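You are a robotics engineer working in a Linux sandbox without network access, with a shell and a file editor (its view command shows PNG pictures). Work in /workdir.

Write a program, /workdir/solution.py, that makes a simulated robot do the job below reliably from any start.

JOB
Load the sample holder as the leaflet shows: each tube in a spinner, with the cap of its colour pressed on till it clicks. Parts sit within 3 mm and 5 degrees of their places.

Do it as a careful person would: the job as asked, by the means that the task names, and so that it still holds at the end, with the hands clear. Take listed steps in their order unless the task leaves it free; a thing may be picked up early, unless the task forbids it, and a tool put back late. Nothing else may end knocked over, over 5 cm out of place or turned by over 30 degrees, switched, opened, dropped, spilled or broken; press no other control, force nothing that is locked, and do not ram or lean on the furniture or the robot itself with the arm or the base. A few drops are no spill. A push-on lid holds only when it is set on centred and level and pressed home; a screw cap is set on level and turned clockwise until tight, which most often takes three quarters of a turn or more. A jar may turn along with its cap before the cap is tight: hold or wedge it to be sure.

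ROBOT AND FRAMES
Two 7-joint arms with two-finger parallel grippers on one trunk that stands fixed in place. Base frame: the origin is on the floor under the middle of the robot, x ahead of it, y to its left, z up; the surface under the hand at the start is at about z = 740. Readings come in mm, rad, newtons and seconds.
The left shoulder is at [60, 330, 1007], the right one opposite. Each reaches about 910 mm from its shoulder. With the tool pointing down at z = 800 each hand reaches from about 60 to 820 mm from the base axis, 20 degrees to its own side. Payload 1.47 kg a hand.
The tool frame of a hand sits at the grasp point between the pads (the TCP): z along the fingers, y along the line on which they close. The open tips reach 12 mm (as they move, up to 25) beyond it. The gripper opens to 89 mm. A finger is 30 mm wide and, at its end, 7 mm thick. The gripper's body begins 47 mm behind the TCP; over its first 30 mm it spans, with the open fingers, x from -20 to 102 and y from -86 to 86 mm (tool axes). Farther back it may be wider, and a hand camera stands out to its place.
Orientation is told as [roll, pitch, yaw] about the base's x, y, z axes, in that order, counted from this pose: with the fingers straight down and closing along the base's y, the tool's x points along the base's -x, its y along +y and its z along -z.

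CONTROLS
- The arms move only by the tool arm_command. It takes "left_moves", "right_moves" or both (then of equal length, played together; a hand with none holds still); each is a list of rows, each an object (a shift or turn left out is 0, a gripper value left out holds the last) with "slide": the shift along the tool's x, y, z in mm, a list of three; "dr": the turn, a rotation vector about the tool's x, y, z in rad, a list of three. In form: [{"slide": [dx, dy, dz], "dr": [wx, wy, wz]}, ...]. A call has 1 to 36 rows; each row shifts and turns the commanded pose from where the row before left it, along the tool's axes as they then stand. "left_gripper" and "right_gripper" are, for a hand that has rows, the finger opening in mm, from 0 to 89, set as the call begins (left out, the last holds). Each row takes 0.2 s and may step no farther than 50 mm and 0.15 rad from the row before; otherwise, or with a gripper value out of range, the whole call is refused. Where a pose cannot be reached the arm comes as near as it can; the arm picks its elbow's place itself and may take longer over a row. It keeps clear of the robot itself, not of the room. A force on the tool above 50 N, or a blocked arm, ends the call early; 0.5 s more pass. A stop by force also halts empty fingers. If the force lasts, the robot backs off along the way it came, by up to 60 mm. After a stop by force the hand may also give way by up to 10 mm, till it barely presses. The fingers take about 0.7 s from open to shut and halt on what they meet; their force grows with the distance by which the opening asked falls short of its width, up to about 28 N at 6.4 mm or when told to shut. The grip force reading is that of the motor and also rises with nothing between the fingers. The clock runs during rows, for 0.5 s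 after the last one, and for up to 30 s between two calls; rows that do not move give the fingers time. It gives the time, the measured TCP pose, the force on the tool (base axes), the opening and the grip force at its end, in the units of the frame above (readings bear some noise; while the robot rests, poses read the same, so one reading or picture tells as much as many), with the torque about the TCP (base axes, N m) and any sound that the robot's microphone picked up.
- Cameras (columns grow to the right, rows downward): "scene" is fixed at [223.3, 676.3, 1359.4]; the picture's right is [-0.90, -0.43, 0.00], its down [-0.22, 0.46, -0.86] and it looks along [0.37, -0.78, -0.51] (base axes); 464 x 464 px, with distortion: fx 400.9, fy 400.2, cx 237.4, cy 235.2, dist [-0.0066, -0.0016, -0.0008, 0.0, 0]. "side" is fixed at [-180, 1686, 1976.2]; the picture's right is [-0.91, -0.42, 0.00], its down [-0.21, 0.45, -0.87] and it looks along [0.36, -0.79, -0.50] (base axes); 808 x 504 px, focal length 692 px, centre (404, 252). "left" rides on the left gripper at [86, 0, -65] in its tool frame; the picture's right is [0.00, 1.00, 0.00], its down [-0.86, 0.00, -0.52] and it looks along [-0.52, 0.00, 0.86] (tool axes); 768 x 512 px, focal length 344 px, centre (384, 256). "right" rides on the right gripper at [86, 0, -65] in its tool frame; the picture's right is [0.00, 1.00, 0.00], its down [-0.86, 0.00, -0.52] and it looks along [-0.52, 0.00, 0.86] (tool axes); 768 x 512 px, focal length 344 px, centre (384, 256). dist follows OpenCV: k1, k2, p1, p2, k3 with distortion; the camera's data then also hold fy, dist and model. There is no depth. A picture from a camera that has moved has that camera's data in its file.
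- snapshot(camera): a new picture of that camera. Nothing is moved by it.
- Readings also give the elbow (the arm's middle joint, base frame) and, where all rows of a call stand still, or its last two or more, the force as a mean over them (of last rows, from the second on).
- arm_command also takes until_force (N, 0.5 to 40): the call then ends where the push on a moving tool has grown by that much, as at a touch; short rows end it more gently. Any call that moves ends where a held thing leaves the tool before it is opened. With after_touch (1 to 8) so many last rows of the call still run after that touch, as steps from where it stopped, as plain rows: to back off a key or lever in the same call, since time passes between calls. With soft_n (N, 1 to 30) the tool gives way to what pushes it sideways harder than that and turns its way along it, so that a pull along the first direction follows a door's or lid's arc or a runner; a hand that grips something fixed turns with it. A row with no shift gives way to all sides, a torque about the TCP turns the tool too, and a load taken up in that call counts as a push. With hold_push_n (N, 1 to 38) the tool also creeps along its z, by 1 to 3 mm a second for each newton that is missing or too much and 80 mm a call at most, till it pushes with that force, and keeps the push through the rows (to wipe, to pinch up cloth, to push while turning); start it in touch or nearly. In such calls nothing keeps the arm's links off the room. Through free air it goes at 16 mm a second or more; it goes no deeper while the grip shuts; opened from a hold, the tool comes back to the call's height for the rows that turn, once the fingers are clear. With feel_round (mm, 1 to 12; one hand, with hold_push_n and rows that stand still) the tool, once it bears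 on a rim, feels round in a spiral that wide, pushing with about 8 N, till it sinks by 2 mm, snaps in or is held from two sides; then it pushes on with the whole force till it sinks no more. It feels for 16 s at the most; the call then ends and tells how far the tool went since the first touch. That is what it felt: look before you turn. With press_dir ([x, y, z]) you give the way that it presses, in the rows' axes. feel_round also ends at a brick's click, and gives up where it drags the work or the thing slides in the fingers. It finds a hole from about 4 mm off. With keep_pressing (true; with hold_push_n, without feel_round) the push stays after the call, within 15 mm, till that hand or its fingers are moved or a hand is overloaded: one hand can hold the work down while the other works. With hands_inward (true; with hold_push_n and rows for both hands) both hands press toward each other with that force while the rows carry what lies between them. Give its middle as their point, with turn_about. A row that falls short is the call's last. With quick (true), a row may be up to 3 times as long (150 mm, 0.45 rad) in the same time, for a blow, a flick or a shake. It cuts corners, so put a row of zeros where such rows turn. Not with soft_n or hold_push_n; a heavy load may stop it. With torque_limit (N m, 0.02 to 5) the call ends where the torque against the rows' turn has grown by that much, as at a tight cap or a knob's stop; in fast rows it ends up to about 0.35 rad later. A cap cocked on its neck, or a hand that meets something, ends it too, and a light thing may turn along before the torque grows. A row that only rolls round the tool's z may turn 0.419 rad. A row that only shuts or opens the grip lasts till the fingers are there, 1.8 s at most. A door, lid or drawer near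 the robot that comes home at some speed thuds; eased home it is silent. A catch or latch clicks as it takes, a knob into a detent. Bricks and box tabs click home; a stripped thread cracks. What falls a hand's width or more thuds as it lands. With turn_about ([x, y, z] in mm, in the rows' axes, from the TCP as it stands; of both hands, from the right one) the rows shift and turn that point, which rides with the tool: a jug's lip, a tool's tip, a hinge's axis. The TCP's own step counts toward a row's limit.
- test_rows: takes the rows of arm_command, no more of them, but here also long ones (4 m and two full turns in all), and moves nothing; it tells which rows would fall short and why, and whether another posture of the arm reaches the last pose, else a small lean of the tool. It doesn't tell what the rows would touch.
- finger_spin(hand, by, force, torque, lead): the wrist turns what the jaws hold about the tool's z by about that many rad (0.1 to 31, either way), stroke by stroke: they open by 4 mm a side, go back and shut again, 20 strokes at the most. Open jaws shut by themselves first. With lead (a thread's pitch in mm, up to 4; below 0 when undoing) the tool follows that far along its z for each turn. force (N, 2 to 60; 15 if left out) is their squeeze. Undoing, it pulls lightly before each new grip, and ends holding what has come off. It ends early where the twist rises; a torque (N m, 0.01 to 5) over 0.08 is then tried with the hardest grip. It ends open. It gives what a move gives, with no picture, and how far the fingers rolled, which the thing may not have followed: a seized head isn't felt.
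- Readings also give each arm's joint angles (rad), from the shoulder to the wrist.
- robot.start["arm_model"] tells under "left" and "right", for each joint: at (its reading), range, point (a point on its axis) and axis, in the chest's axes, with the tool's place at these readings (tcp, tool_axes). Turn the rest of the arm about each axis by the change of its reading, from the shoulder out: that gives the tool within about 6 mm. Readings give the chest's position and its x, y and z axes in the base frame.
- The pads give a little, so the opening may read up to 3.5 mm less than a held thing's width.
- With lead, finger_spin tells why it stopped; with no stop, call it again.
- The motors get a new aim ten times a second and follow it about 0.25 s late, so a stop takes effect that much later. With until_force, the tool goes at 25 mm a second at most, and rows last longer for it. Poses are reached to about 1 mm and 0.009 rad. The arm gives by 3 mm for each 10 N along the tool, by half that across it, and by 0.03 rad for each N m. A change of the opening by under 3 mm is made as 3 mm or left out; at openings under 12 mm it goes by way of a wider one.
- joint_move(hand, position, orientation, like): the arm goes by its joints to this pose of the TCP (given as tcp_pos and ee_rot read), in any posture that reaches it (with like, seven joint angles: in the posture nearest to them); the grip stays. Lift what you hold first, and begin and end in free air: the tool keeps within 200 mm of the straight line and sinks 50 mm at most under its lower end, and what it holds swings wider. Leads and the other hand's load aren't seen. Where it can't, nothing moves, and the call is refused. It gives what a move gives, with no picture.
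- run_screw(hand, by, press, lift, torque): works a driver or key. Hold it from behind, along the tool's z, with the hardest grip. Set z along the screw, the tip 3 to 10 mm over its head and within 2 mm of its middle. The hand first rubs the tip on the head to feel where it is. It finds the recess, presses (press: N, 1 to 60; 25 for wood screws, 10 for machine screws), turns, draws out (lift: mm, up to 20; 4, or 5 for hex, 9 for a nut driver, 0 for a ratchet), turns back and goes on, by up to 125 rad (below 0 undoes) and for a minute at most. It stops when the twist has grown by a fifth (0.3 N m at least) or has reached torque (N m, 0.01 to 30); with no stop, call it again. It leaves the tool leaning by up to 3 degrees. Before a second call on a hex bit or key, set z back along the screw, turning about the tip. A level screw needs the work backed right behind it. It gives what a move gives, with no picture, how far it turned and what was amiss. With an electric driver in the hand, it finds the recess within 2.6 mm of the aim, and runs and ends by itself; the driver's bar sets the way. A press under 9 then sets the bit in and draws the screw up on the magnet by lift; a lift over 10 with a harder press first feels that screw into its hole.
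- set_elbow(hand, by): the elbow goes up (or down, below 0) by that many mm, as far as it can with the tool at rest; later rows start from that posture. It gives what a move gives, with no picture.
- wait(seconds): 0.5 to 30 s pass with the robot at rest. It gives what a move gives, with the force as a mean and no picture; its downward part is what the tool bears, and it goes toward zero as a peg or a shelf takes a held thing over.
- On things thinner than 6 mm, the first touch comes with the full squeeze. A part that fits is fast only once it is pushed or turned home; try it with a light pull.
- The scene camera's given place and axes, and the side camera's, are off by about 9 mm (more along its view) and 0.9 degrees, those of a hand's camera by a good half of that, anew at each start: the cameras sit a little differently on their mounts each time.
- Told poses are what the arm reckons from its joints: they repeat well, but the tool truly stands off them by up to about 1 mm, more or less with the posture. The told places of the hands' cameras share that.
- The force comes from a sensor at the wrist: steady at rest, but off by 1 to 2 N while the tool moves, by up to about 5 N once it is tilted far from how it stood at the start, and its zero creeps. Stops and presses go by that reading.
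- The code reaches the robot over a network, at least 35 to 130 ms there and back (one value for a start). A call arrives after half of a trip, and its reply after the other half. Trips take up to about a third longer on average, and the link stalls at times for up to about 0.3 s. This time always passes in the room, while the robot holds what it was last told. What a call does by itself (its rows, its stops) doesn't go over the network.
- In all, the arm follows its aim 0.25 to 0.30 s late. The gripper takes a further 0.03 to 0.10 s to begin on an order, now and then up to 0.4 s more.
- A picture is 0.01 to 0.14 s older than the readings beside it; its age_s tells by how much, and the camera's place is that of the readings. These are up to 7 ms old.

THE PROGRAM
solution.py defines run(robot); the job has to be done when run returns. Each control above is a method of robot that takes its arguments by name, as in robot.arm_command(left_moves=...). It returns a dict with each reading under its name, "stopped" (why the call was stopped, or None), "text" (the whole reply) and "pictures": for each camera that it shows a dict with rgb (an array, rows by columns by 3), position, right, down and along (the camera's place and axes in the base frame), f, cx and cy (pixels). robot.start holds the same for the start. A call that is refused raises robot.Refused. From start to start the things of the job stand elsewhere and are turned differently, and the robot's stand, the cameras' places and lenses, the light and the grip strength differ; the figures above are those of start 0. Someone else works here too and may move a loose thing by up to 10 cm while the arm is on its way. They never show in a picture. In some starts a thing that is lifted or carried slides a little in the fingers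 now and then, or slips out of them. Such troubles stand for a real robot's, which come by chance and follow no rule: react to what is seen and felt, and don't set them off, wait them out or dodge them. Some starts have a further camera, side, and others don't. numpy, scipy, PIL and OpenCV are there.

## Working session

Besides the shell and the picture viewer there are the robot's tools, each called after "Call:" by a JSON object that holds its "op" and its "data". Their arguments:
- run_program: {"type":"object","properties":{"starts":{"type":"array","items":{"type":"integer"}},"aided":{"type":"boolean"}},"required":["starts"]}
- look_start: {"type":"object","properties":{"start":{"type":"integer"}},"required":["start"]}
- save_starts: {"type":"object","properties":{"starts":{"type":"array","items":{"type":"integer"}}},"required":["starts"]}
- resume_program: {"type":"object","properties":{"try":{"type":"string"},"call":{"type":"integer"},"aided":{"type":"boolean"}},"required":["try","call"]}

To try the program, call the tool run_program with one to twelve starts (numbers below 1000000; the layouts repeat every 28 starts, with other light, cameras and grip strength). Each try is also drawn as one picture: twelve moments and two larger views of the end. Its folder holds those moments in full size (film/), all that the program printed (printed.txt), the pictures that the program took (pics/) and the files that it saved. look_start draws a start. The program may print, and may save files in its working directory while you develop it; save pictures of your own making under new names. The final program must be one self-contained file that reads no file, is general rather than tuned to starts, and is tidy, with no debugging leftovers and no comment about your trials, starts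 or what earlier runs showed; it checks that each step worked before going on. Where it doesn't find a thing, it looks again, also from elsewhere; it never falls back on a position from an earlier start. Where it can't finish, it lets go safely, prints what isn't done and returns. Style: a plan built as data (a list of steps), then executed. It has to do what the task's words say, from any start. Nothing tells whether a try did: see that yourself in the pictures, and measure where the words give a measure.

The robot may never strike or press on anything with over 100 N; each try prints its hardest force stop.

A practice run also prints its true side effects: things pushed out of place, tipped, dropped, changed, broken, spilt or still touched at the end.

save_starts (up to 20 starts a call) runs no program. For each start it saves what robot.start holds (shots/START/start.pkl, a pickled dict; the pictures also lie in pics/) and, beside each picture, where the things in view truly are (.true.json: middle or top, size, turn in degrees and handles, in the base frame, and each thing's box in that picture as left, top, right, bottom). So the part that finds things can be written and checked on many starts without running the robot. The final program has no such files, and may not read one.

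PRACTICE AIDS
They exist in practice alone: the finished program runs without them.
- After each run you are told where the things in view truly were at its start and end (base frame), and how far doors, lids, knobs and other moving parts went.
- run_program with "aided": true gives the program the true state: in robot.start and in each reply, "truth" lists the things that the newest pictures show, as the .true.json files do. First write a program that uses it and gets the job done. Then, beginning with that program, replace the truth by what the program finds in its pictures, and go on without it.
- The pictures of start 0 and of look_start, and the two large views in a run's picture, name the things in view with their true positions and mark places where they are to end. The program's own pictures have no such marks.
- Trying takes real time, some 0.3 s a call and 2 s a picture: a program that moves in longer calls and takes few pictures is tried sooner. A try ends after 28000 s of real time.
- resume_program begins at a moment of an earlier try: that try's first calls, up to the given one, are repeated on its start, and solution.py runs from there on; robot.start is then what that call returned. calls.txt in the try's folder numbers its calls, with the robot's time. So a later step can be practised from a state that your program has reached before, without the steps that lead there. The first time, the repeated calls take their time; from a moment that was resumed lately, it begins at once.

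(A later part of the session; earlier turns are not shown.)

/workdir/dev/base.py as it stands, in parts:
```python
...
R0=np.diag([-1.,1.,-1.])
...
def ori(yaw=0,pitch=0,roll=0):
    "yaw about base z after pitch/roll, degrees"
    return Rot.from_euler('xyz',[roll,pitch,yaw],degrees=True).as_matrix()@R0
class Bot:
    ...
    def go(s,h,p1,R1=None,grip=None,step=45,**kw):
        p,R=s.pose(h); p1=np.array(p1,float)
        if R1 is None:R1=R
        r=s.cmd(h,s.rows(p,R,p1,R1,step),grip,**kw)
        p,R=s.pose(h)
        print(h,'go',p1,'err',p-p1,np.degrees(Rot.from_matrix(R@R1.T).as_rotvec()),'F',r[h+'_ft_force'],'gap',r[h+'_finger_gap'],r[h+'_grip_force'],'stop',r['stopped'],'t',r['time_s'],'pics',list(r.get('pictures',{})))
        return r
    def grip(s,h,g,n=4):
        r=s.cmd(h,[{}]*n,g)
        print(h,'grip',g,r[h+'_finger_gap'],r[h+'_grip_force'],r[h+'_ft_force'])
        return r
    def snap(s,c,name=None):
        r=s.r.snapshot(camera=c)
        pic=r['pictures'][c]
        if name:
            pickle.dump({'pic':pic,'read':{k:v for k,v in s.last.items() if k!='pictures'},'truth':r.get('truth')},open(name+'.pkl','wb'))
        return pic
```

View /workdir/tmp/a.png

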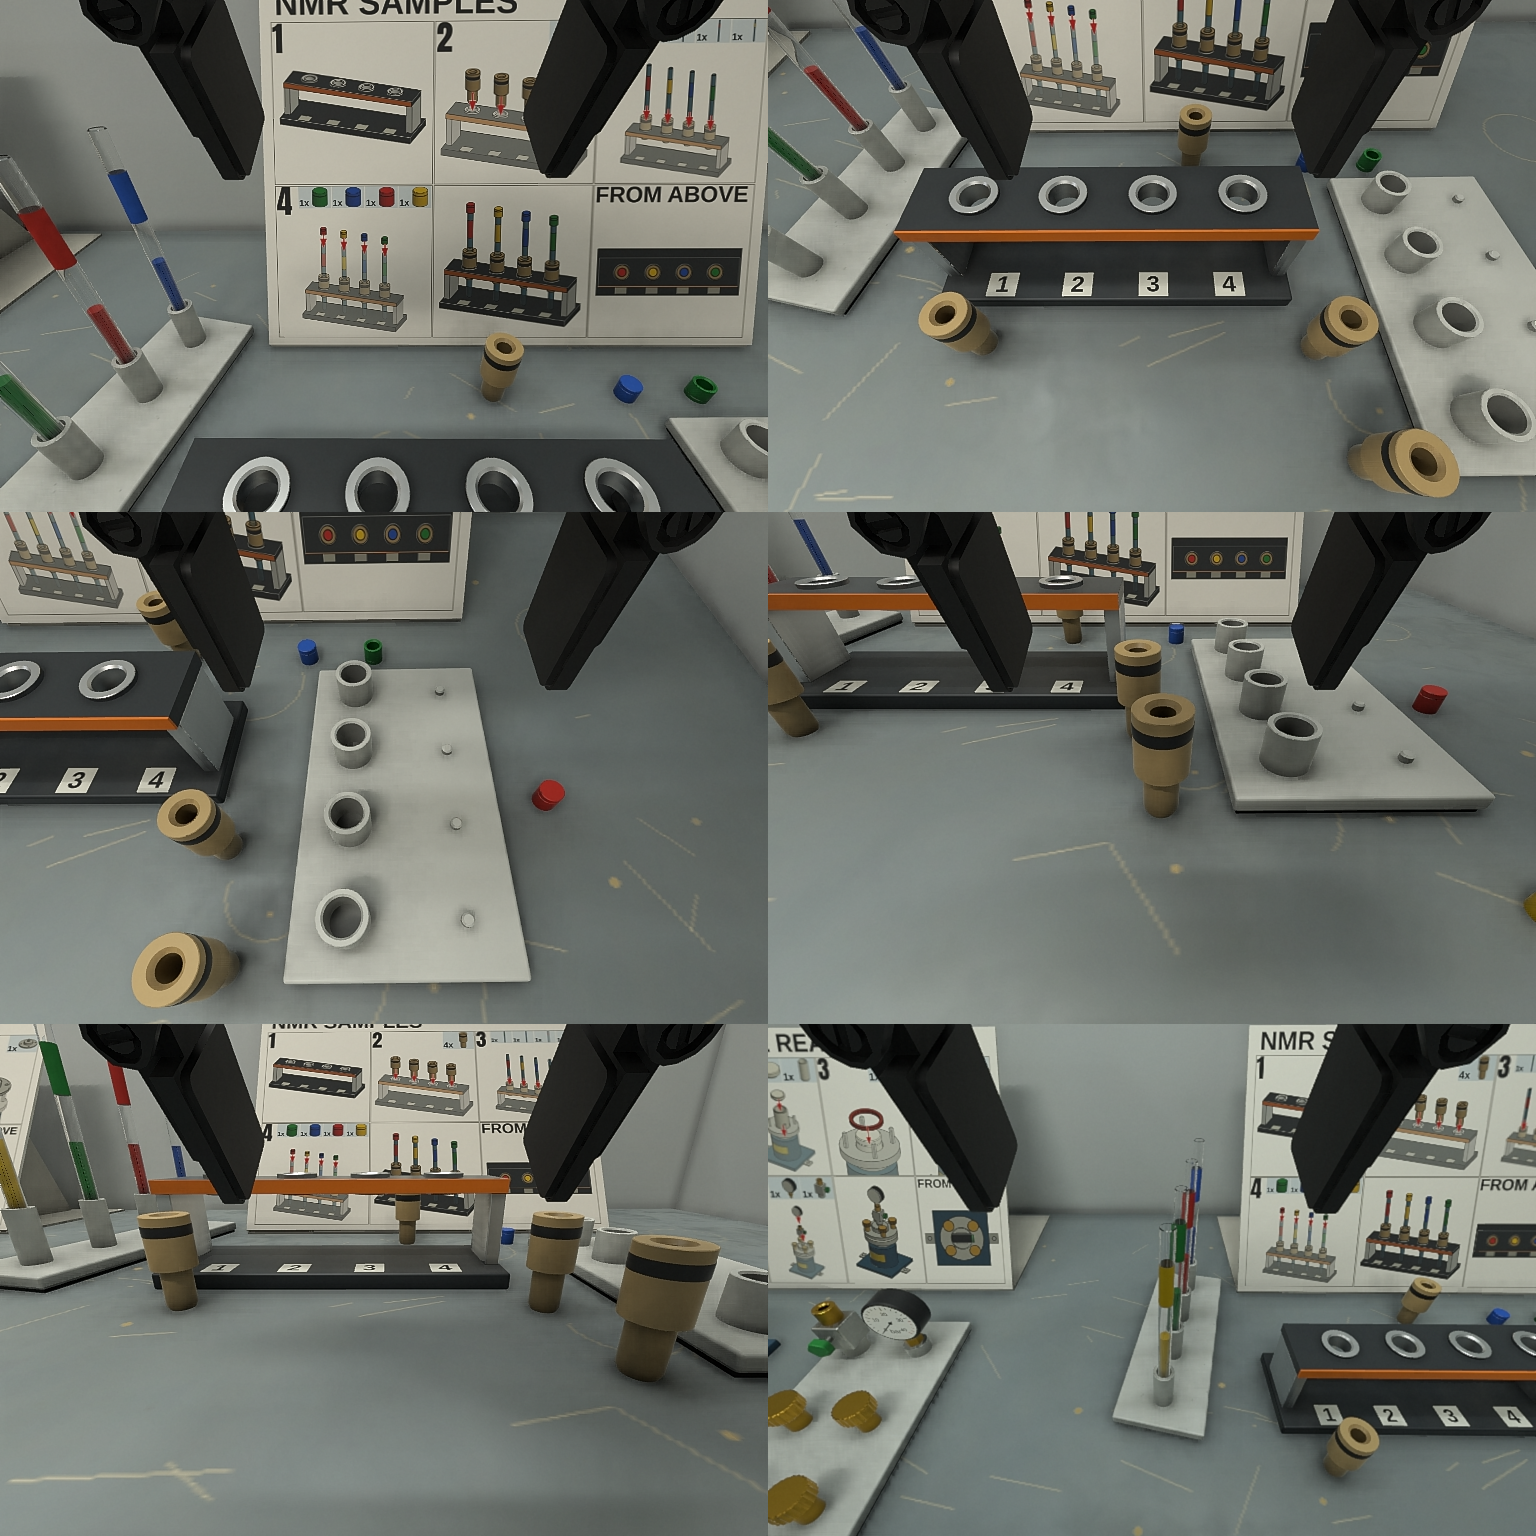

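```bash
cd /workdir; cat > dev/e2.py <<'E'
def look(cam,target,up=(0,0,1)):
    "tool pose that puts the camera at cam looking at target, fingers on the up side"
    cam=np.array(cam,float); a=np.array(target,float)-cam; a/=np.linalg.norm(a)
    d=np.array(up,float); d=d-a*(a@d); d/=np.linalg.norm(d)
    r=np.cross(d,a)
    C=np.array([[0,1,0],[-.8554,0,-.518],[-.518,0,.8554]]).T
    C[:,1]=np.cross(C[:,2],C[:,0])
    R=np.c_[r,d,a]@C.T
    return cam-R@np.array([86,0,-65.]),R
def jm(b,h,p,R):
    e=Rot.from_matrix(R@R0.T).as_euler('xyz')
    try:
        b.last=b.r.joint_move(hand=h,position=[float(v) for v in p],orientation=[float(v) for v in e])
        print('jm',h,p,b.last[h+'_tcp_pos'],b.last[h+'_joint angles'],b.last['stopped'])
    except b.r.Refused as ex: print('refused',ex)
def run(robot):
    b=Bot(robot)
    b.go('left',[420,330,1080],ori())
    b.go('right',[450,-150,1000],ori())
    p,R=look([450,130,1060],[450,-150,1070])
    print(p,R)
    jm(b,'left',p,R)
    b.snap('left','g1')
    b.go('right',[450,-150,1000],ori(),grip=15)
    b.grip('right',15)
    b.snap('left','g2'); b.snap('right','g2r')
    b.go('right',[450,-150,1000],ori(-90))
    print(b.last['text'])
    b.snap('left','g3')
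    b.grip('right',45); b.snap('left','g4'); b.snap('right','g4r')
    b.grip('right',89); b.snap('left','g5')
    b.grip('right',0,6); b.snap('left','g6'); b.snap('right','g6r')
    b.snap('side','s1')
    p,R=look([550,200,1300],[200,-350,1250])
    jm(b,'left',p,R)
    b.snap('left','g7')
    b.snap('side','s2')
E
cat dev/base.py dev/e2.py > solution.py
```

```text
(no output)
```

Call:
{"op": "run_program", "data": {"starts": [0]}}

```text
start 0: the program ran to its end; ended at 20 s after 22 calls; force stops 0; side effects: none; picture: runs/005_start0/film.png
truly, at the start (base frame, mm): spinner middle [741.0, -19.0, 767.0], turned -36.0 degrees; spinner middle [579.0, 125.0, 767.0], turned 139.0 degrees; spinner middle [512.0, -102.0, 767.0], turned 97.0 degrees; spinner middle [576.0, -90.0, 767.0], turned -39.0 degrees; red sample tube middle [733.0, 240.0, 841.0], turned -102.0 degrees; yellow sample tube middle [632.0, 261.0, 841.0], turned -102.0 degrees; blue sample tube middle [784.0, 229.0, 841.0], turned -102.0 degrees; green sample tube middle [683.0, 250.0, 841.0], turned -102.0 degrees; red cap middle [607.0, -288.0, 747.0], turned 38.0 degrees; yellow cap middle [457.0, -243.0, 747.0], turned 101.0 degrees; blue cap middle [740.0, -121.0, 747.0], turned -135.0 degrees; green cap middle [740.0, -175.0, 747.0], turned -164.0 degrees; spinner board middle [611.0, -194.0, 757.0], turned -89.0 degrees; tube holder middle [708.0, 245.0, 766.0], turned -102.0 degrees
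truly, at the end (base frame, mm): spinner middle [741.0, -19.0, 767.0], turned -36.0 degrees; spinner middle [579.0, 125.0, 767.0], turned 139.0 degrees; spinner middle [512.0, -102.0, 767.0], turned 97.0 degrees; spinner middle [576.0, -90.0, 767.0], turned -39.0 degrees; red sample tube middle [733.0, 240.0, 841.0], turned -102.0 degrees; yellow sample tube middle [632.0, 261.0, 841.0], turned -102.0 degrees; blue sample tube middle [784.0, 229.0, 841.0], turned -102.0 degrees; green sample tube middle [683.0, 250.0, 841.0], turned -102.0 degrees; red cap middle [607.0, -288.0, 747.0], turned 38.0 degrees; yellow cap middle [457.0, -243.0, 747.0], turned 101.0 degrees; blue cap middle [740.0, -121.0, 747.0], turned -135.0 degrees; green cap middle [740.0, -175.0, 747.0], turned -164.0 degrees; spinner board middle [611.0, -194.0, 757.0], turned -89.0 degrees
left go [ 420.  330. 1080.] err [-0.2  0.3  0. ] [-0.23 -0.11 -0.  ] F [0.3, 0.3, 0.0] gap 88.8 0.1 stop None t 1.4 pics []
right go [ 450. -150. 1000.] err [ 0.1 -0.3 -0.2] [0. 0. 0.] F [0.0, 0.2, 0.1] gap 88.8 0.2 stop None t 2.4 pics []
[ 450.     31.34 1103.44] [[ 0.    1.    0.  ]
 [ 0.49  0.   -0.87]
 [-0.87  0.   -0.49]]
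jm left [ 450.     31.34 1103.44] [450.0, 31.7, 1103.5] [0.272, -0.232, 0.01, 2.211, 1.178, 1.14, 1.323] None
right go [ 450. -150. 1000.] err [ 0.  -0.1 -0.1] [0.   0.11 0.  ] F [0.1, -0.1, 0.1] gap 14.9 0.0 stop None t 9.3 pics []
right grip 15 14.9 0.0 [0.1, -0.1, 0.1]
right go [ 450. -150. 1000.] err [0.  0.2 0.1] [-0.11  0.23  0.1 ] F [0.0, -0.1, 0.1] gap 14.9 0.0 stop None t 13.9 pics []
time_s: 13.9
left_tcp_pos: [450.0, 31.8, 1103.5]
left_ee_rot: [0.007, -1.063, -1.576]
left_ft_force: [0.2, 2.2, 1.1]
left_ft_torque: [-0.03, 0.01, -0.04]
left_finger_gap: 88.8
left_grip_force: 0.0
left_joint angles: [0.272, -0.232, 0.01, 2.211, 1.178, 1.14, 1.321]
left_elbow: [44.0, 334.0, 1304.1]
right_tcp_pos: [450.0, -149.8, 1000.1]
right_ee_rot: [-0.004, -0.002, -1.569]
right_ft_force: [0.0, -0.1, 0.1]
right_ft_torque: [0.02, 0.01, 0.0]
right_finger_gap: 14.9
right_grip_force: 0.0
right_joint angles: [0.503, -0.15, -0.066, 2.107, -0.01, 1.189, -1.131]
right_elbow: [68.9, -328.9, 1305.2]
right joints allow a turn about the tool's z of: [4.189, -1.92]
chest position: [0.1, 0.1, 1007.0]
chest axes: [[1.0, 0.0, 0.0], [0.0, 1.0, 0.0], [0.0, 0.0, 1.0]]
right grip 45 44.9 0.0 [0.0, -0.1, 0.1]
right grip 89 88.8 0.1 [0.0, -0.2, 0.1]
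right grip 0 0.0 19.7 [0.1, -0.3, 0.0]
refused it found no way there; nothing moved
```

```bash
cd /workdir; cat > dev/v.py <<'E'
import cv2,numpy as np,pickle
def ld(run,n): return pickle.load(open(f'/workdir/runs/{run}/{n}.pkl','rb'))
def gam(i,g): return (255*(i/255.)**g).astype(np.uint8)
def grid(ims,nc,out='/workdir/tmp/a.png',rgb=True):
    h=max(i.shape[0] for i in ims); w=max(i.shape[1] for i in ims)
    ims=[cv2.copyMakeBorder(np.ascontiguousarray(i),0,h-i.shape[0],0,w-i.shape[1],cv2.BORDER_CONSTANT) for i in ims]
    while len(ims)%nc: ims.append(np.zeros_like(ims[0]))
    g=np.vstack([np.hstack(ims[i:i+nc]) for i in range(0,len(ims),nc)])
    cv2.imwrite(out,g[:,:,::-1] if rgb else g)
def proj(pic,P):
    d=np.asarray(P,float)-pic['position']
    z=d@pic['along']
    return np.stack([pic['cx']+pic['f']*(d@pic['right'])/z,pic['cy']+pic['f']*(d@pic['down'])/z],-1)
def ray(pic,uv):
    uv=np.asarray(uv,float)
    return (uv[...,:1]-pic['cx'])/pic['f']*pic['right']+(uv[...,1:]-pic['cy'])/pic['f']*pic['down']+pic['along']
def ortho(pic,o,ex,ey,w,h,s):
    u,v=np.meshgrid(np.arange(int(w*s))/s,np.arange(int(h*s))/s)
    P=np.array(o,float)+u[...,None]*np.array(ex,float)+v[...,None]*np.array(ey,float)
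    m=proj(pic,P).astype(np.float32)
    return cv2.remap(pic['rgb'],m[...,0],m[...,1],cv2.INTER_CUBIC)
E
python3 - <<'E'
import sys; sys.path.insert(0,'dev')
from v import *
ims=[]
for n in ['g1','g2','g3','g5']:
    p=ld('005_start0',n)['pic']
    o=gam(ortho(p,[450+130,-150,1000+280],[-1,0,0],[0,0,-1],260,320,2.4),.6)
    for k in range(-120,130,20):
        x=int((130+k)*2.4); cv2.line(o,(x,0),(x,8),(255,0,0)); cv2.putText(o,str(k),(x-10,20),0,.35,(255,0,0))
    for k in range(-20,280,20):
        y=int((280-k)*2.4); cv2.line(o,(0,y),(8,y),(255,0,0)); cv2.putText(o,str(k),(10,y+3),0,.35,(255,0,0))
    cv2.drawMarker(o,(int(130*2.4),int(280*2.4)),(255,0,0))
    ims.append(o)
grid(ims,2)
E
```

```text
(no output)
```

View /workdir/tmp/a.png

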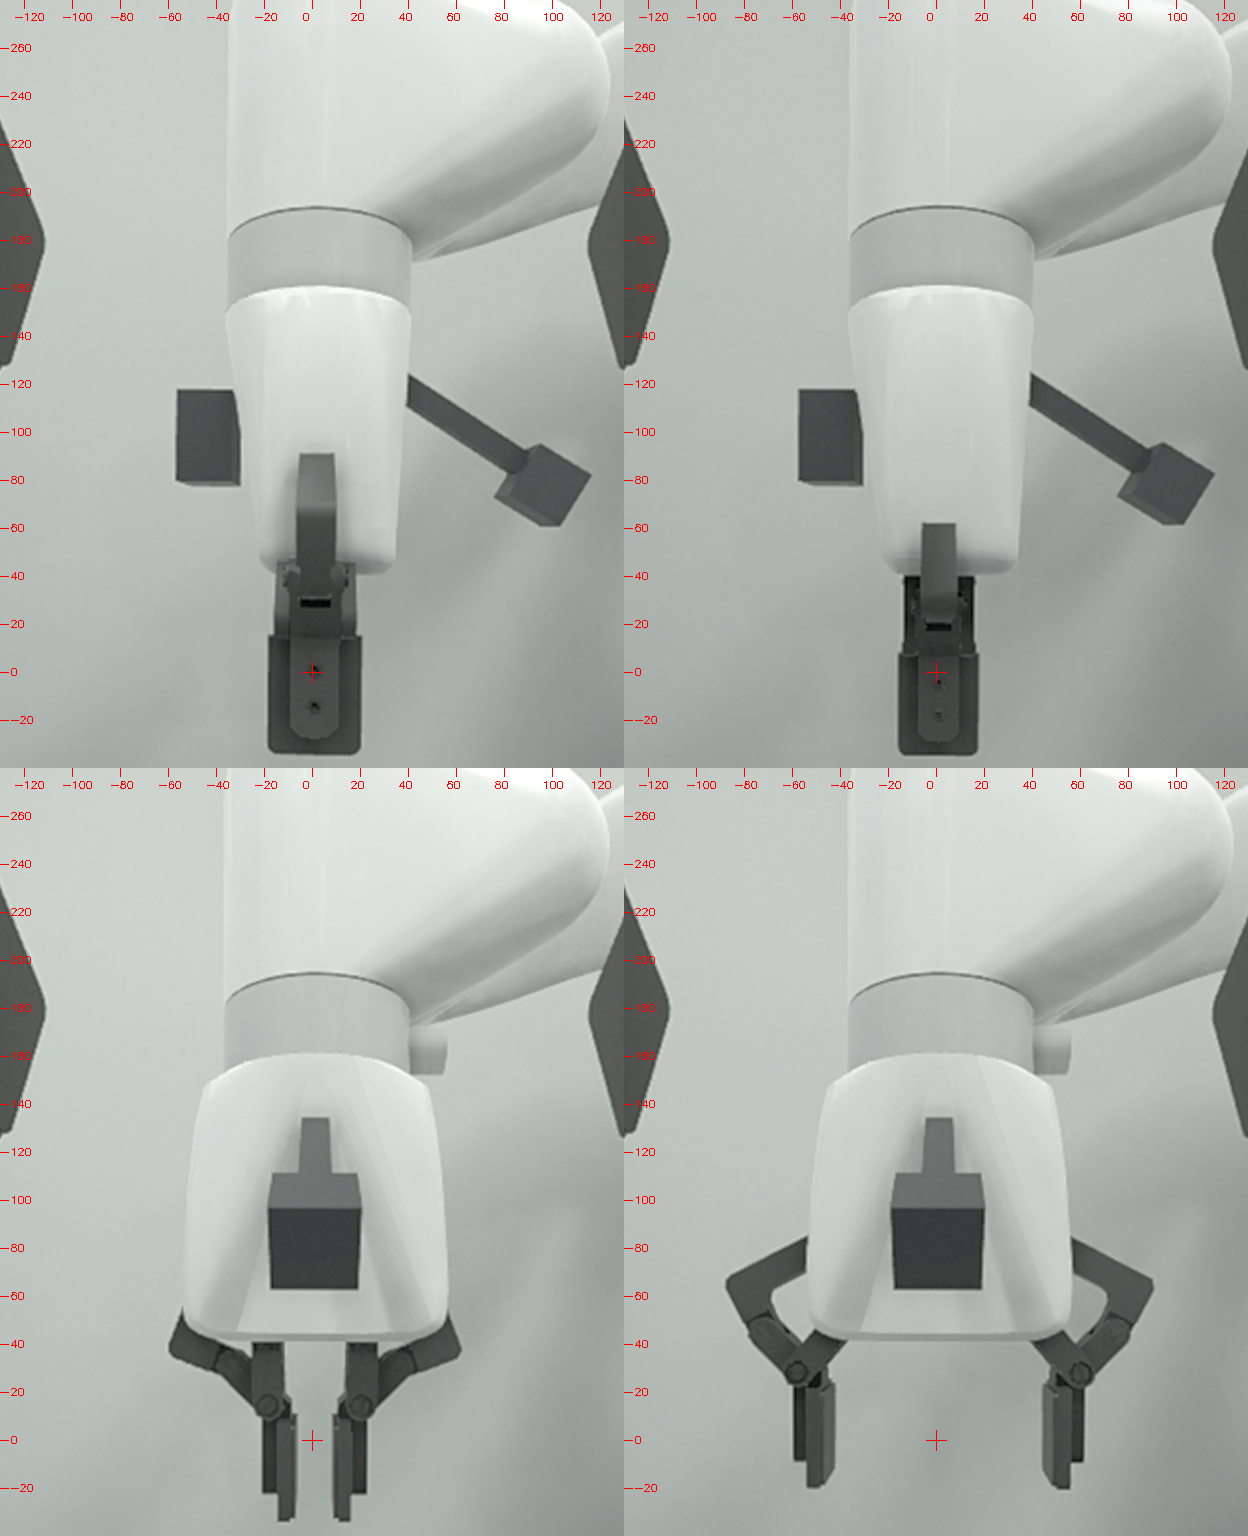

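```bash
cd /workdir; python3 - <<'E'
import sys; sys.path.insert(0,'dev')
from v import *
ims=[]
for s in range(28):
    d=pickle.load(open(f'shots/{s}/start.pkl','rb'))
    p=d['pictures']['right']
    o=gam(ortho(p,[850,-100,740],[0,-1,0],[-1,0,0],650,550,.55),.8)
    for y in (-400,-500,-600,-700):
        x=int((-100-y)*.55); cv2.line(o,(x,0),(x,300),(255,0,0))
    cv2.putText(o,f"{s} e{d['right_elbow'][1]}",(5,290),0,.5,(255,0,0))
    ims.append(o)
grid(ims,5)
E
```

```text
(no output)
```

View /workdir/tmp/a.png

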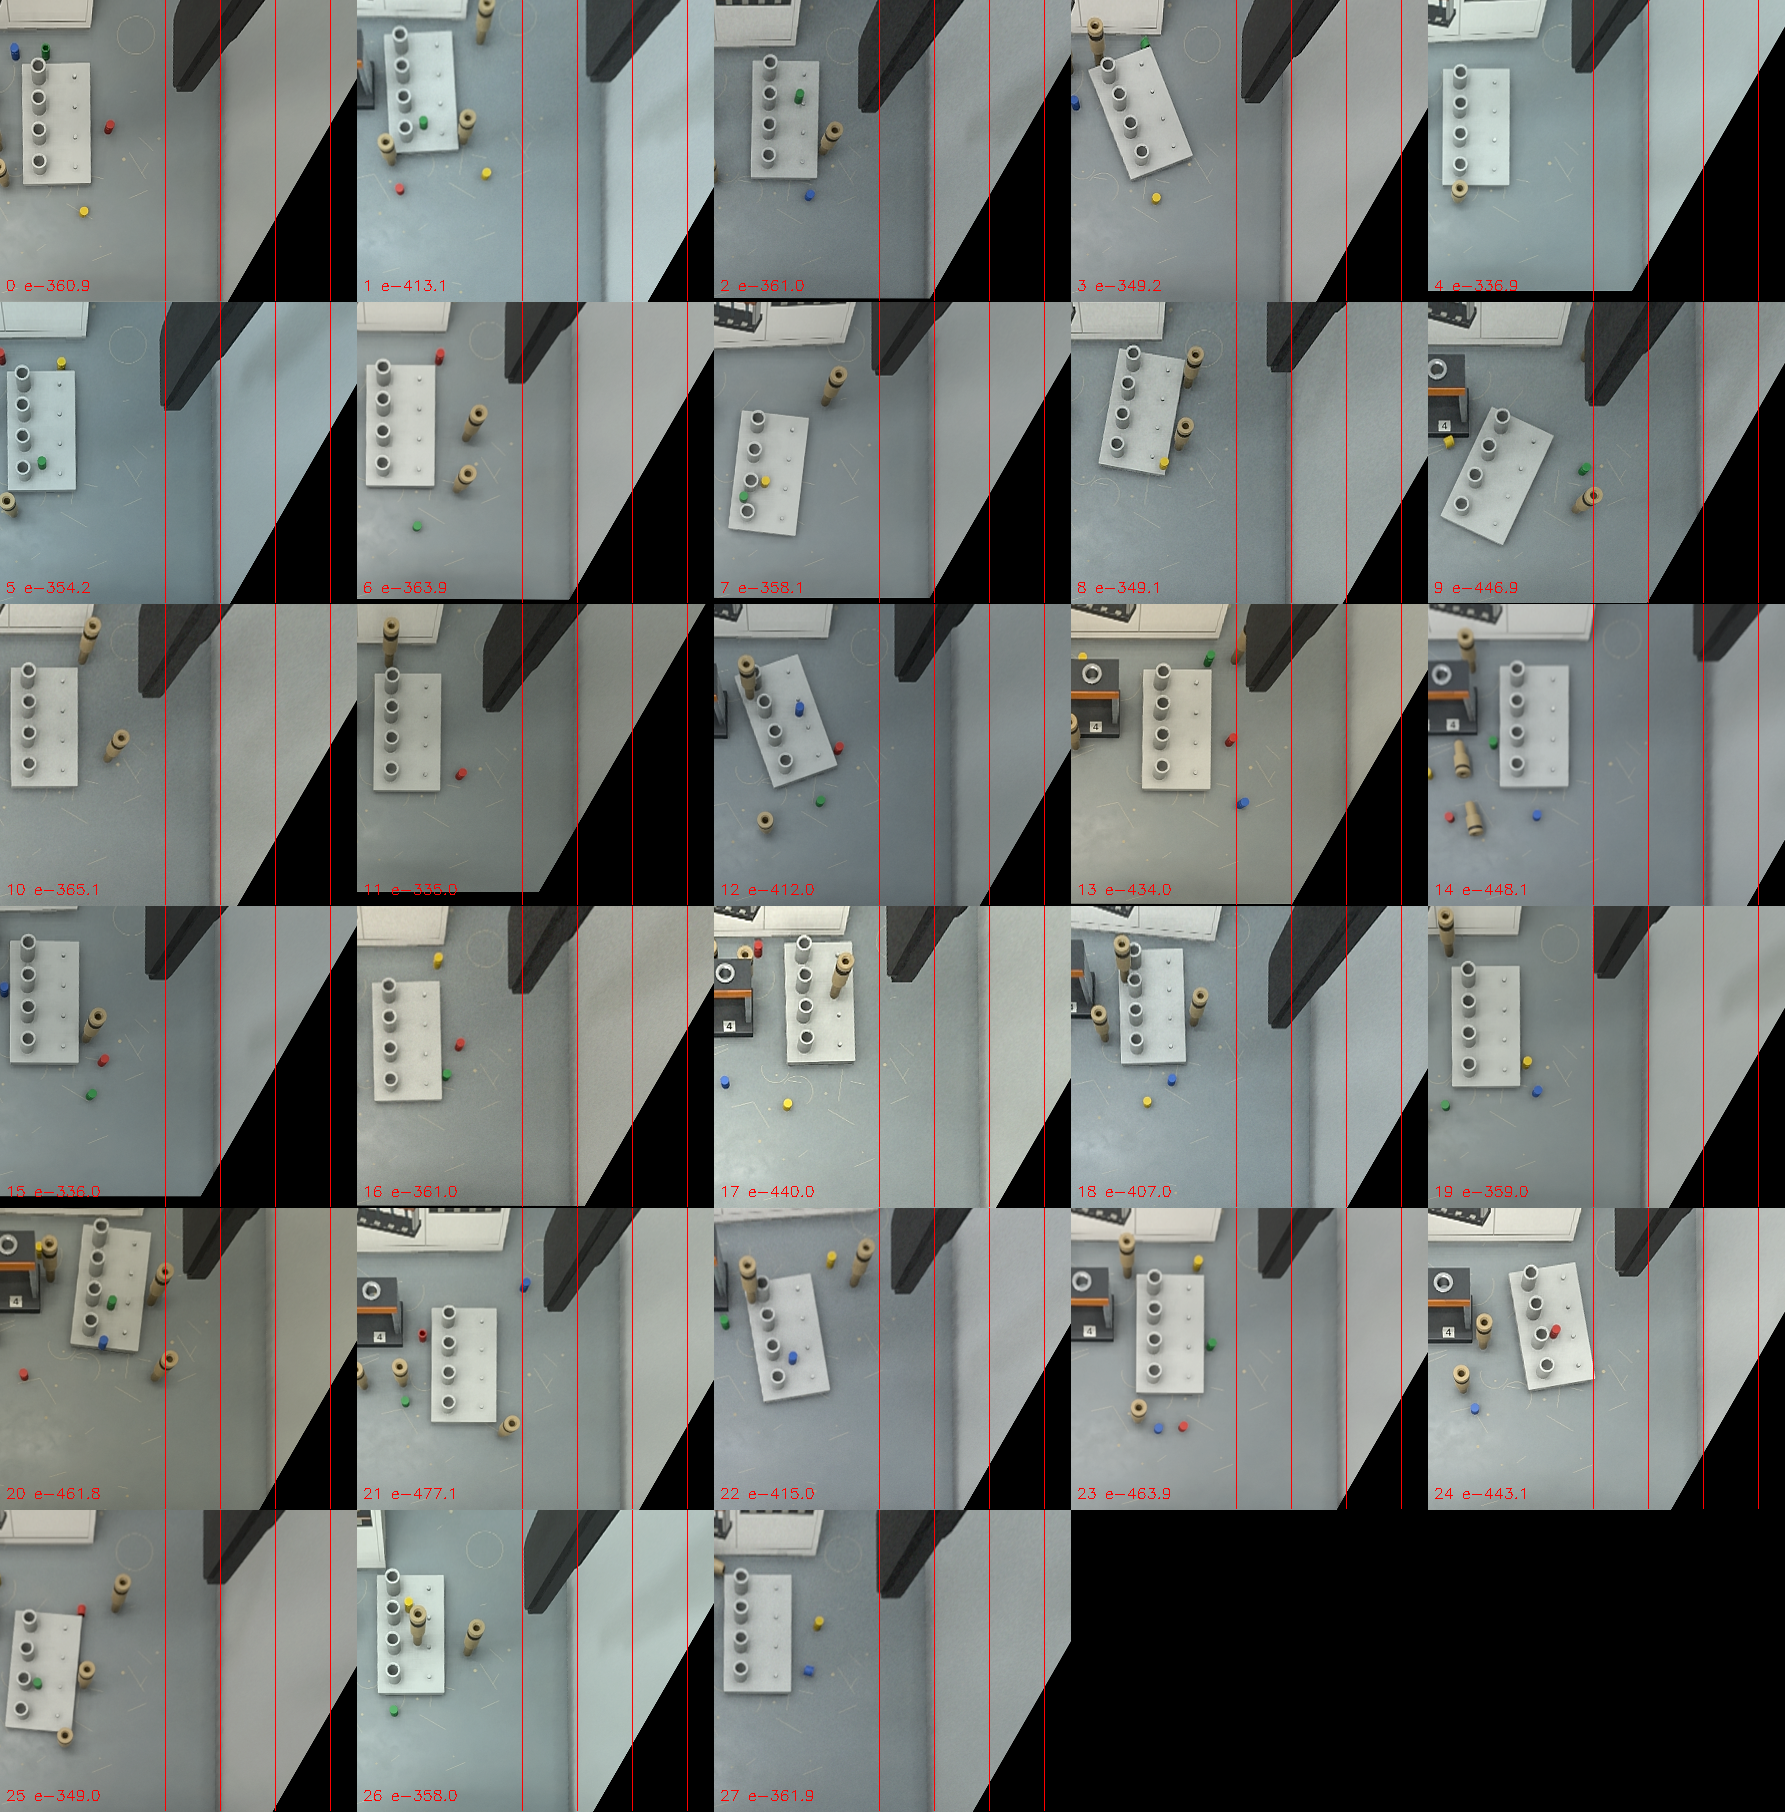

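```bash
cd /workdir; cat > dev/kin.py <<'E'
class Kin:
    def __init__(s,start,h):
        m=start['arm_model'][h]
        C=np.array(start['chest axes']).T; c=np.array(start['chest position'])
        s.at=np.array(m['at']); s.lim=np.array(m['range'])
        s.pt=np.array(m['point'])@C.T+c; s.ax=np.array(m['axis'])@C.T
        s.ax/=np.linalg.norm(s.ax,axis=1)[:,None]
        s.tcp=C@np.array(m['tcp'])+c; s.R=Rot.from_matrix(C@np.array(m['tool_axes']).T).as_matrix()
        s.K=[np.array([[0,-a[2],a[1]],[a[2],0,-a[0]],[-a[1],a[0],0]]) for a in s.ax]
    def fk(s,q):
        R=np.eye(3);t=np.zeros(3);P=[];A=[]
        for i in range(7):
            P.append(R@s.pt[i]+t);A.append(R@s.ax[i])
            d=q[i]-s.at[i];K=s.K[i];Ri=np.eye(3)+np.sin(d)*K+(1-np.cos(d))*K@K
            t=t+R@(s.pt[i]-Ri@s.pt[i]);R=R@Ri
        return R@s.tcp+t,R@s.R,np.array(P),np.array(A)
    def ik(s,p,R,q,bias=None,it=60):
        q=np.array(q,float)
        for k in range(it):
            t,Rt,P,A=s.fk(q)
            e=np.r_[(p-t)/300,Rot.from_matrix(R@Rt.T).as_rotvec()]
            J=np.vstack([np.cross(A,t-P).T/300,A.T])
            Ji=J.T@np.linalg.inv(J@J.T+1e-4*np.eye(6))
            dq=Ji@e
            if bias is not None and k<it-10: dq+=(np.eye(7)-Ji@J)@(0.3*bias(q))
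            dq*=min(1,.4/max(np.abs(dq).max(),1e-9))
            q=np.clip(q+dq,s.lim[:,0]+.03,s.lim[:,1]-.03)
            if np.abs(dq).max()<1e-4:break
        return q,np.linalg.norm(e)*300
def look(cam,target,up=(0,0,1)):
    cam=np.array(cam,float); a=np.array(target,float)-cam; a/=np.linalg.norm(a)
    d=np.array(up,float); d=d-a*(a@d); d/=np.linalg.norm(d)
    r=np.cross(d,a)
    C=np.array([[0,1,0],[-.8554,0,-.518],[-.518,0,.8554]]).T
    C[:,1]=np.cross(C[:,2],C[:,0])
    R=np.c_[r,d,a]@C.T
    return cam-R@np.array([86,0,-65.]),R
def jm(b,h,p,R):
    k=Kin(b.r.start,h); q0=np.array(b.last[h+'_joint angles'])
    q,err=k.ik(np.array(p,float),R,q0,lambda q:np.array([0,0,-q[2],0,0,0,0]))
    e=Rot.from_matrix(R@R0.T).as_euler('xyz')
    t0=b.last['time_s']
    try:
        b.last=b.r.joint_move(hand=h,position=[float(v) for v in p],orientation=[float(v) for v in e],like=[float(v) for v in q])
        print('jm',h,np.round(p,1),np.array(b.last[h+'_tcp_pos'])-p,'ikerr %.1f'%err,q,np.array(b.last[h+'_joint angles'])-q,b.last[h+'_elbow'],b.last['stopped'],'dt %.1f'%(b.last['time_s']-t0))
    except b.r.Refused as ex: print('refused',ex,p,q,err)
E
cat > dev/e3.py <<'E'
def run(robot):
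    b=Bot(robot)
    b.go('left',[350,450,1080],ori())
    n=0
    for h in ('right','left'):
        for yaw,pitch,d in [(0,0,260),(0,15,200),(0,-10,180),(45,0,240),(-45,0,240),(90,5,240),(-90,5,240),(0,25,170),(0,0,400)]:
            R=ori(yaw,pitch)
            cam=np.array([660,30,810.])-d*(R@np.array([-.518,0,.8554]))
            p=cam-R@np.array([86,0,-65.])
            if h=='left' and yaw==-90 or h=='right' and yaw==-90: p[2]+=60
            jm(b,h,p,R)
            b.snap(h,f'c{n}'); n+=1
        jm(b,h,np.array([480,-150 if h=='right' else 100,950]),ori())
        for g in (60,30,15,0,89):
            b.grip(h,g,5); b.snap(h,f'f{h}{g}')
        if h=='right':
            for nm,t in (('capg',[740,-175,750]),('capy',[457,-243,750]),('spin',[512,-102,780])):
                R=ori(0,10 if nm=='capg' else 0)
                p=np.array(t)+[0,0,45 if nm!='capg' else 60]-R@np.array([0,0,10.])
                jm(b,h,p+[0,0,80],R); b.go(h,p,R,grip=50); b.snap(h,nm); b.go(h,p+[0,0,120],R)
            jm(b,h,np.array([300,-300,1050]),ori())
E
cat dev/base.py dev/kin.py dev/e3.py > solution.py
```

```text
(no output)
```

Call:
{"op": "run_program", "data": {"starts": [0]}}

```text
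start 0: the program ran to its end; ended at 74 s after 72 calls; force stops 0; side effects: none; picture: runs/006_start0/film.png
truly, at the start (base frame, mm): spinner middle [741.0, -19.0, 767.0], turned -36.0 degrees; spinner middle [579.0, 125.0, 767.0], turned 139.0 degrees; spinner middle [512.0, -102.0, 767.0], turned 97.0 degrees; spinner middle [576.0, -90.0, 767.0], turned -39.0 degrees; red sample tube middle [733.0, 240.0, 841.0], turned -102.0 degrees; yellow sample tube middle [632.0, 261.0, 841.0], turned -102.0 degrees; blue sample tube middle [784.0, 229.0, 841.0], turned -102.0 degrees; green sample tube middle [683.0, 250.0, 841.0], turned -102.0 degrees; red cap middle [607.0, -288.0, 747.0], turned 38.0 degrees; yellow cap middle [457.0, -243.0, 747.0], turned 101.0 degrees; blue cap middle [740.0, -121.0, 747.0], turned -135.0 degrees; green cap middle [740.0, -175.0, 747.0], turned -164.0 degrees; spinner board middle [611.0, -194.0, 757.0], turned -89.0 degrees; tube holder middle [708.0, 245.0, 766.0], turned -102.0 degrees
truly, at the end (base frame, mm): spinner middle [741.0, -19.0, 767.0], turned -36.0 degrees; spinner middle [579.0, 125.0, 767.0], turned 139.0 degrees; spinner middle [512.0, -102.0, 767.0], turned 97.0 degrees; spinner middle [576.0, -90.0, 767.0], turned -39.0 degrees; red sample tube middle [733.0, 240.0, 841.0], turned -102.0 degrees; yellow sample tube middle [632.0, 261.0, 841.0], turned -102.0 degrees; blue sample tube middle [784.0, 229.0, 841.0], turned -102.0 degrees; green sample tube middle [683.0, 250.0, 841.0], turned -102.0 degrees; red cap middle [607.0, -288.0, 747.0], turned 38.0 degrees; yellow cap middle [457.0, -243.0, 747.0], turned 101.0 degrees; blue cap middle [740.0, -121.0, 747.0], turned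 -135.0 degrees; green cap middle [740.0, -175.0, 747.0], turned -164.0 degrees; tube holder middle [708.0, 245.0, 766.0], turned -102.0 degrees; spinner board middle [611.0, -194.0, 757.0], turned -89.0 degrees; leaflet middle [881.0, -44.0, 873.0], turned -90.0 degrees
]
jm right [ 512. -102.  915.] [-0.2  0.5 -0.1] ikerr 0.0 [ 0.47  0.17  0.    1.99 -0.    0.98 -2.67] [-0.04  0.    0.04 -0.   -0.01  0.01  0.01] [152.9, -285.1, 1285.8] None dt 1.2
right go [ 512. -102.  835.] err [ 0.3 -0.4  0.2] [ 0.11  0.11 -0.06] F [-0.1, -0.3, 0.0] gap 49.5 0.0 stop None t 36.1 pics []
right go [ 512. -102.  955.] err [-0.8 -0.3 -1.1] [ 0.29 -0.4  -0.11] F [0.2, -0.1, 0.1] gap 49.5 0.0 stop None t 37.4 pics []
jm right [ 300 -300 1050] [-0.8 -0.2  0.3] ikerr 0.0 [ 0.13 -0.83 -0.    2.47 -0.    1.5  -3.01] [ 0.05 -0.   -0.03  0.   -0.02  0.    0.03] [-119.0, -364.1, 1241.8] None dt 1.9
jm left [611.3  30.  967.4] [-0.42  0.3   1.1 ] ikerr 0.0 [ 0.5   0.56 -0.    1.27  0.    1.31 -2.64] [-0. -0.  0.  0. -0.  0. -0.] [236.0, 235.1, 1226.9] None dt 3.2
refused it found no way there; nothing moved [670.46  30.   917.02] [ 0.39  1.11  0.09  0.47  0.03  1.8  -2.69] 44.3446348162086
jm left [637.4  30.  896.4] [-0.12  0.9   0.84] ikerr 0.0 [ 0.5   0.56 -0.    1.51 -0.11  0.91 -2.58] [ 0.02 -0.   -0.02  0.    0.01  0.   -0.01] [234.0, 231.0, 1226.8] None dt 1.4
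jm left [632.9   2.9 950.3] [-0.  -0.3  0. ] ikerr 0.0 [ 0.52  0.72 -0.    1.06  0.    1.36 -1.84] [ 0.    0.01  0.   -0.01 -0.    0.01 -0.  ] [263.2, 213.9, 1191.0] None dt 2.5
jm left [632.9  57.1 950.3] [ 0.1  0.5 -0.3] ikerr 60.1 [-0.06  0.74  0.81  1.24 -0.52  1.37 -3.02] [-0.17  0.22  0.44 -0.03 -0.37  0.16 -0.04] [315.0, 339.1, 1160.0] None dt 2.4
jm left [660.    4.1 953.1] [ 0.    0.05 -0.9 ] ikerr 0.0 [ 0.47  0.8   0.    0.93  0.08  1.37 -1.11] [ 0.01 -0.   -0.01  0.    0.   -0.   -0.  ] [279.1, 216.9, 1173.9] None dt 3.0
jm left [ 660.    55.9 1013.1] [-0.1  -0.25 -0.1 ] ikerr 314.1 [ 0.2   1.01  1.    0.54 -0.89  1.84 -3.02] [ 0.54  0.04 -2.14 -0.    1.75 -0.    4.81] [288.0, 187.0, 1133.9] None dt 4.1
refused it found no way there; nothing moved [692.12  30.   883.75] [ 0.39  1.14 -0.07  0.54  0.21  1.87  3.02] 181.07869618527985
jm left [ 538.8   30.  1087.2] [ 0.2   0.4  -0.66] ikerr 133.8 [ 1.28  0.51 -1.05  1.25  0.44  1.61  3.02] [-1.5   0.57  2.94 -0.06 -1.62  0.4  -5.03] [315.0, 338.1, 1160.1] None dt 5.2
jm left [480 100 950] [ 0.1 -0.1  0. ] ikerr 0.0 [ 0.5   0.05  0.    2.04 -0.    1.06 -2.64] [-0.05  0.    0.05 -0.   -0.    0.    0.01] [118.9, 298.1, 1297.1] None dt 3.0
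left grip 60 60.1 0.1 [0.1, -0.1, 0.0]
left grip 30 30.0 0.0 [-0.1, -0.1, 0.0]
left grip 15 14.9 0.0 [0.0, -0.1, 0.0]
left grip 0 0.0 21.8 [0.0, 0.1, 0.0]
left grip 89 88.8 0.0 [0.0, -0.1, -0.1]
```

```bash
cd /workdir; head -22 runs/006_start0/printed.txt | cut -c1-230; python3 - <<'E'
import sys; sys.path.insert(0,'dev')
from v import *
ims=[]
for n in ['c3','c5','capg','capy','spin','fright15']:
    p=ld('006_start0',n)['pic']
    ims.append(p['rgb'][::-1,::-1])
grid(ims,2)
E
```

```text
left go [ 350.  450. 1080.] err [ 0.3 -1.2  0.5] [ 0.   -0.11  0.  ] F [0.0, 0.0, 0.1] gap 88.8 0.0 stop None t 2.6 pics []
jm right [611.3  30.  967.4] [ 0.18  0.6  -0.  ] ikerr 0.0 [ 0.58  0.71 -0.    1.02  0.    1.41 -2.56] [ 0.    0.   -0.01 -0.    0.01 -0.   -0.  ] [254.1, -203.1, 1193.9] None dt 2.2
refused it found no way there; nothing moved [670.46  30.   917.02] [ 0.48  1.26  0.08  0.22  0.04  1.89 -2.61] 64.47103280132688
jm right [637.4  30.  896.4] [0.18 0.7  0.14] ikerr 0.0 [ 0.59  0.68 -0.    1.32 -0.11  1.   -2.5 ] [-0.    0.    0.01 -0.01 -0.01  0.01  0.  ] [249.0, -204.9, 1200.2] None dt 1.5
jm right [632.9   2.9 950.3] [ 0.4 -0.4 -0.4] ikerr 53.4 [ 0.18  0.82  0.66  1.02 -0.47  1.43 -3.02] [-0.16  0.17  0.46 -0.03 -0.38  0.13 -0.03] [316.9, -279.1, 1148.1] None dt 2.1
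jm right [632.9  57.1 950.3] [0.1 0.3 0.5] ikerr 0.0 [ 0.59  0.96  0.    0.65 -0.    1.53 -1.76] [ 0.    0.   -0.01  0.    0.01 -0.   -0.  ] [284.2, -178.0, 1132.0] None dt 2.3
refused it found no way there; nothing moved [660.     4.05 953.1 ] [ 0.4   1.08  0.57  0.46 -0.57  1.71 -3.02] 323.3260335368323
refused it found no way there; nothing moved [ 660.     55.95 1013.1 ] [ 0.53  0.88  0.04  0.65  0.04  1.57 -1.01] 26.199051179451466
refused it found no way there; nothing moved [692.12  30.   883.75] [ 0.4   1.09  0.15  0.65  0.04  1.79 -2.63] 113.19797261171026
jm right [ 538.8   30.  1087.2] [ 0.    0.4  -0.16] ikerr 0.0 [ 0.64  0.49  0.    1.03 -0.    1.62 -2.5 ] [-0.04  0.    0.06 -0.   -0.03 -0.    0.02] [210.0, -221.9, 1240.9] None dt 2.2
jm right [ 480 -150  950] [-0.4 -0.2 -0.1] ikerr 0.0 [ 0.4  -0.02 -0.    2.12 -0.    1.05 -2.74] [ 0. -0. -0.  0.  0. -0. -0.] [101.1, -312.0, 1300.9] None dt 2.2
right grip 60 60.1 0.1 [-0.2, 0.0, 0.2]
right grip 30 30.0 0.0 [-0.1, 0.0, 0.3]
right grip 15 14.9 0.1 [-0.2, -0.1, 0.2]
right grip 0 0.0 21.9 [-0.2, 0.0, 0.2]
right grip 89 88.8 0.0 [-0.1, 0.0, 0.2]
refused it found no way there; nothing moved [ 741.74 -175.    899.85] [ 0.2   1.11  0.02  0.52  0.02  1.68 -2.93] 39.210963653223466
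right go [ 741.74 -175.    819.85] err [-20.04   1.4    8.45] [ 0.   -0.72  0.06] F [0.1, -0.1, 0.1] gap 49.5 0.0 stop None t 27.5 pics []
right go [ 741.74 -175.    939.85] err [ -19.74    1.1  -102.35] [ 0.   -0.89  0.11] F [0.0, 0.1, 0.3] gap 49.5 0.0 stop None t 28.5 pics []
jm right [ 457. -243.  885.] [-0.5 -0.1 -0.1] ikerr 0.0 [ 0.22 -0.1  -0.    2.4  -0.    0.84 -2.93] [-0.04  0.    0.04 -0.    0.01  0.   -0.01] [84.0, -323.9, 1304.2] None dt 3.0
right go [ 457. -243.  805.] err [1.  0.5 0.4] [ 0.    0.11 -0.29] F [0.2, 0.0, 0.2] gap 49.5 0.1 stop None t 32.5 pics []
right go [ 457. -243.  925.] err [-1.5 -0.6 -0.4] [ 0.11 -0.52 -0.17] F [-0.3, -0.2, -0.1] gap 49.5 0.1 stop None t 33.8 pics []
```

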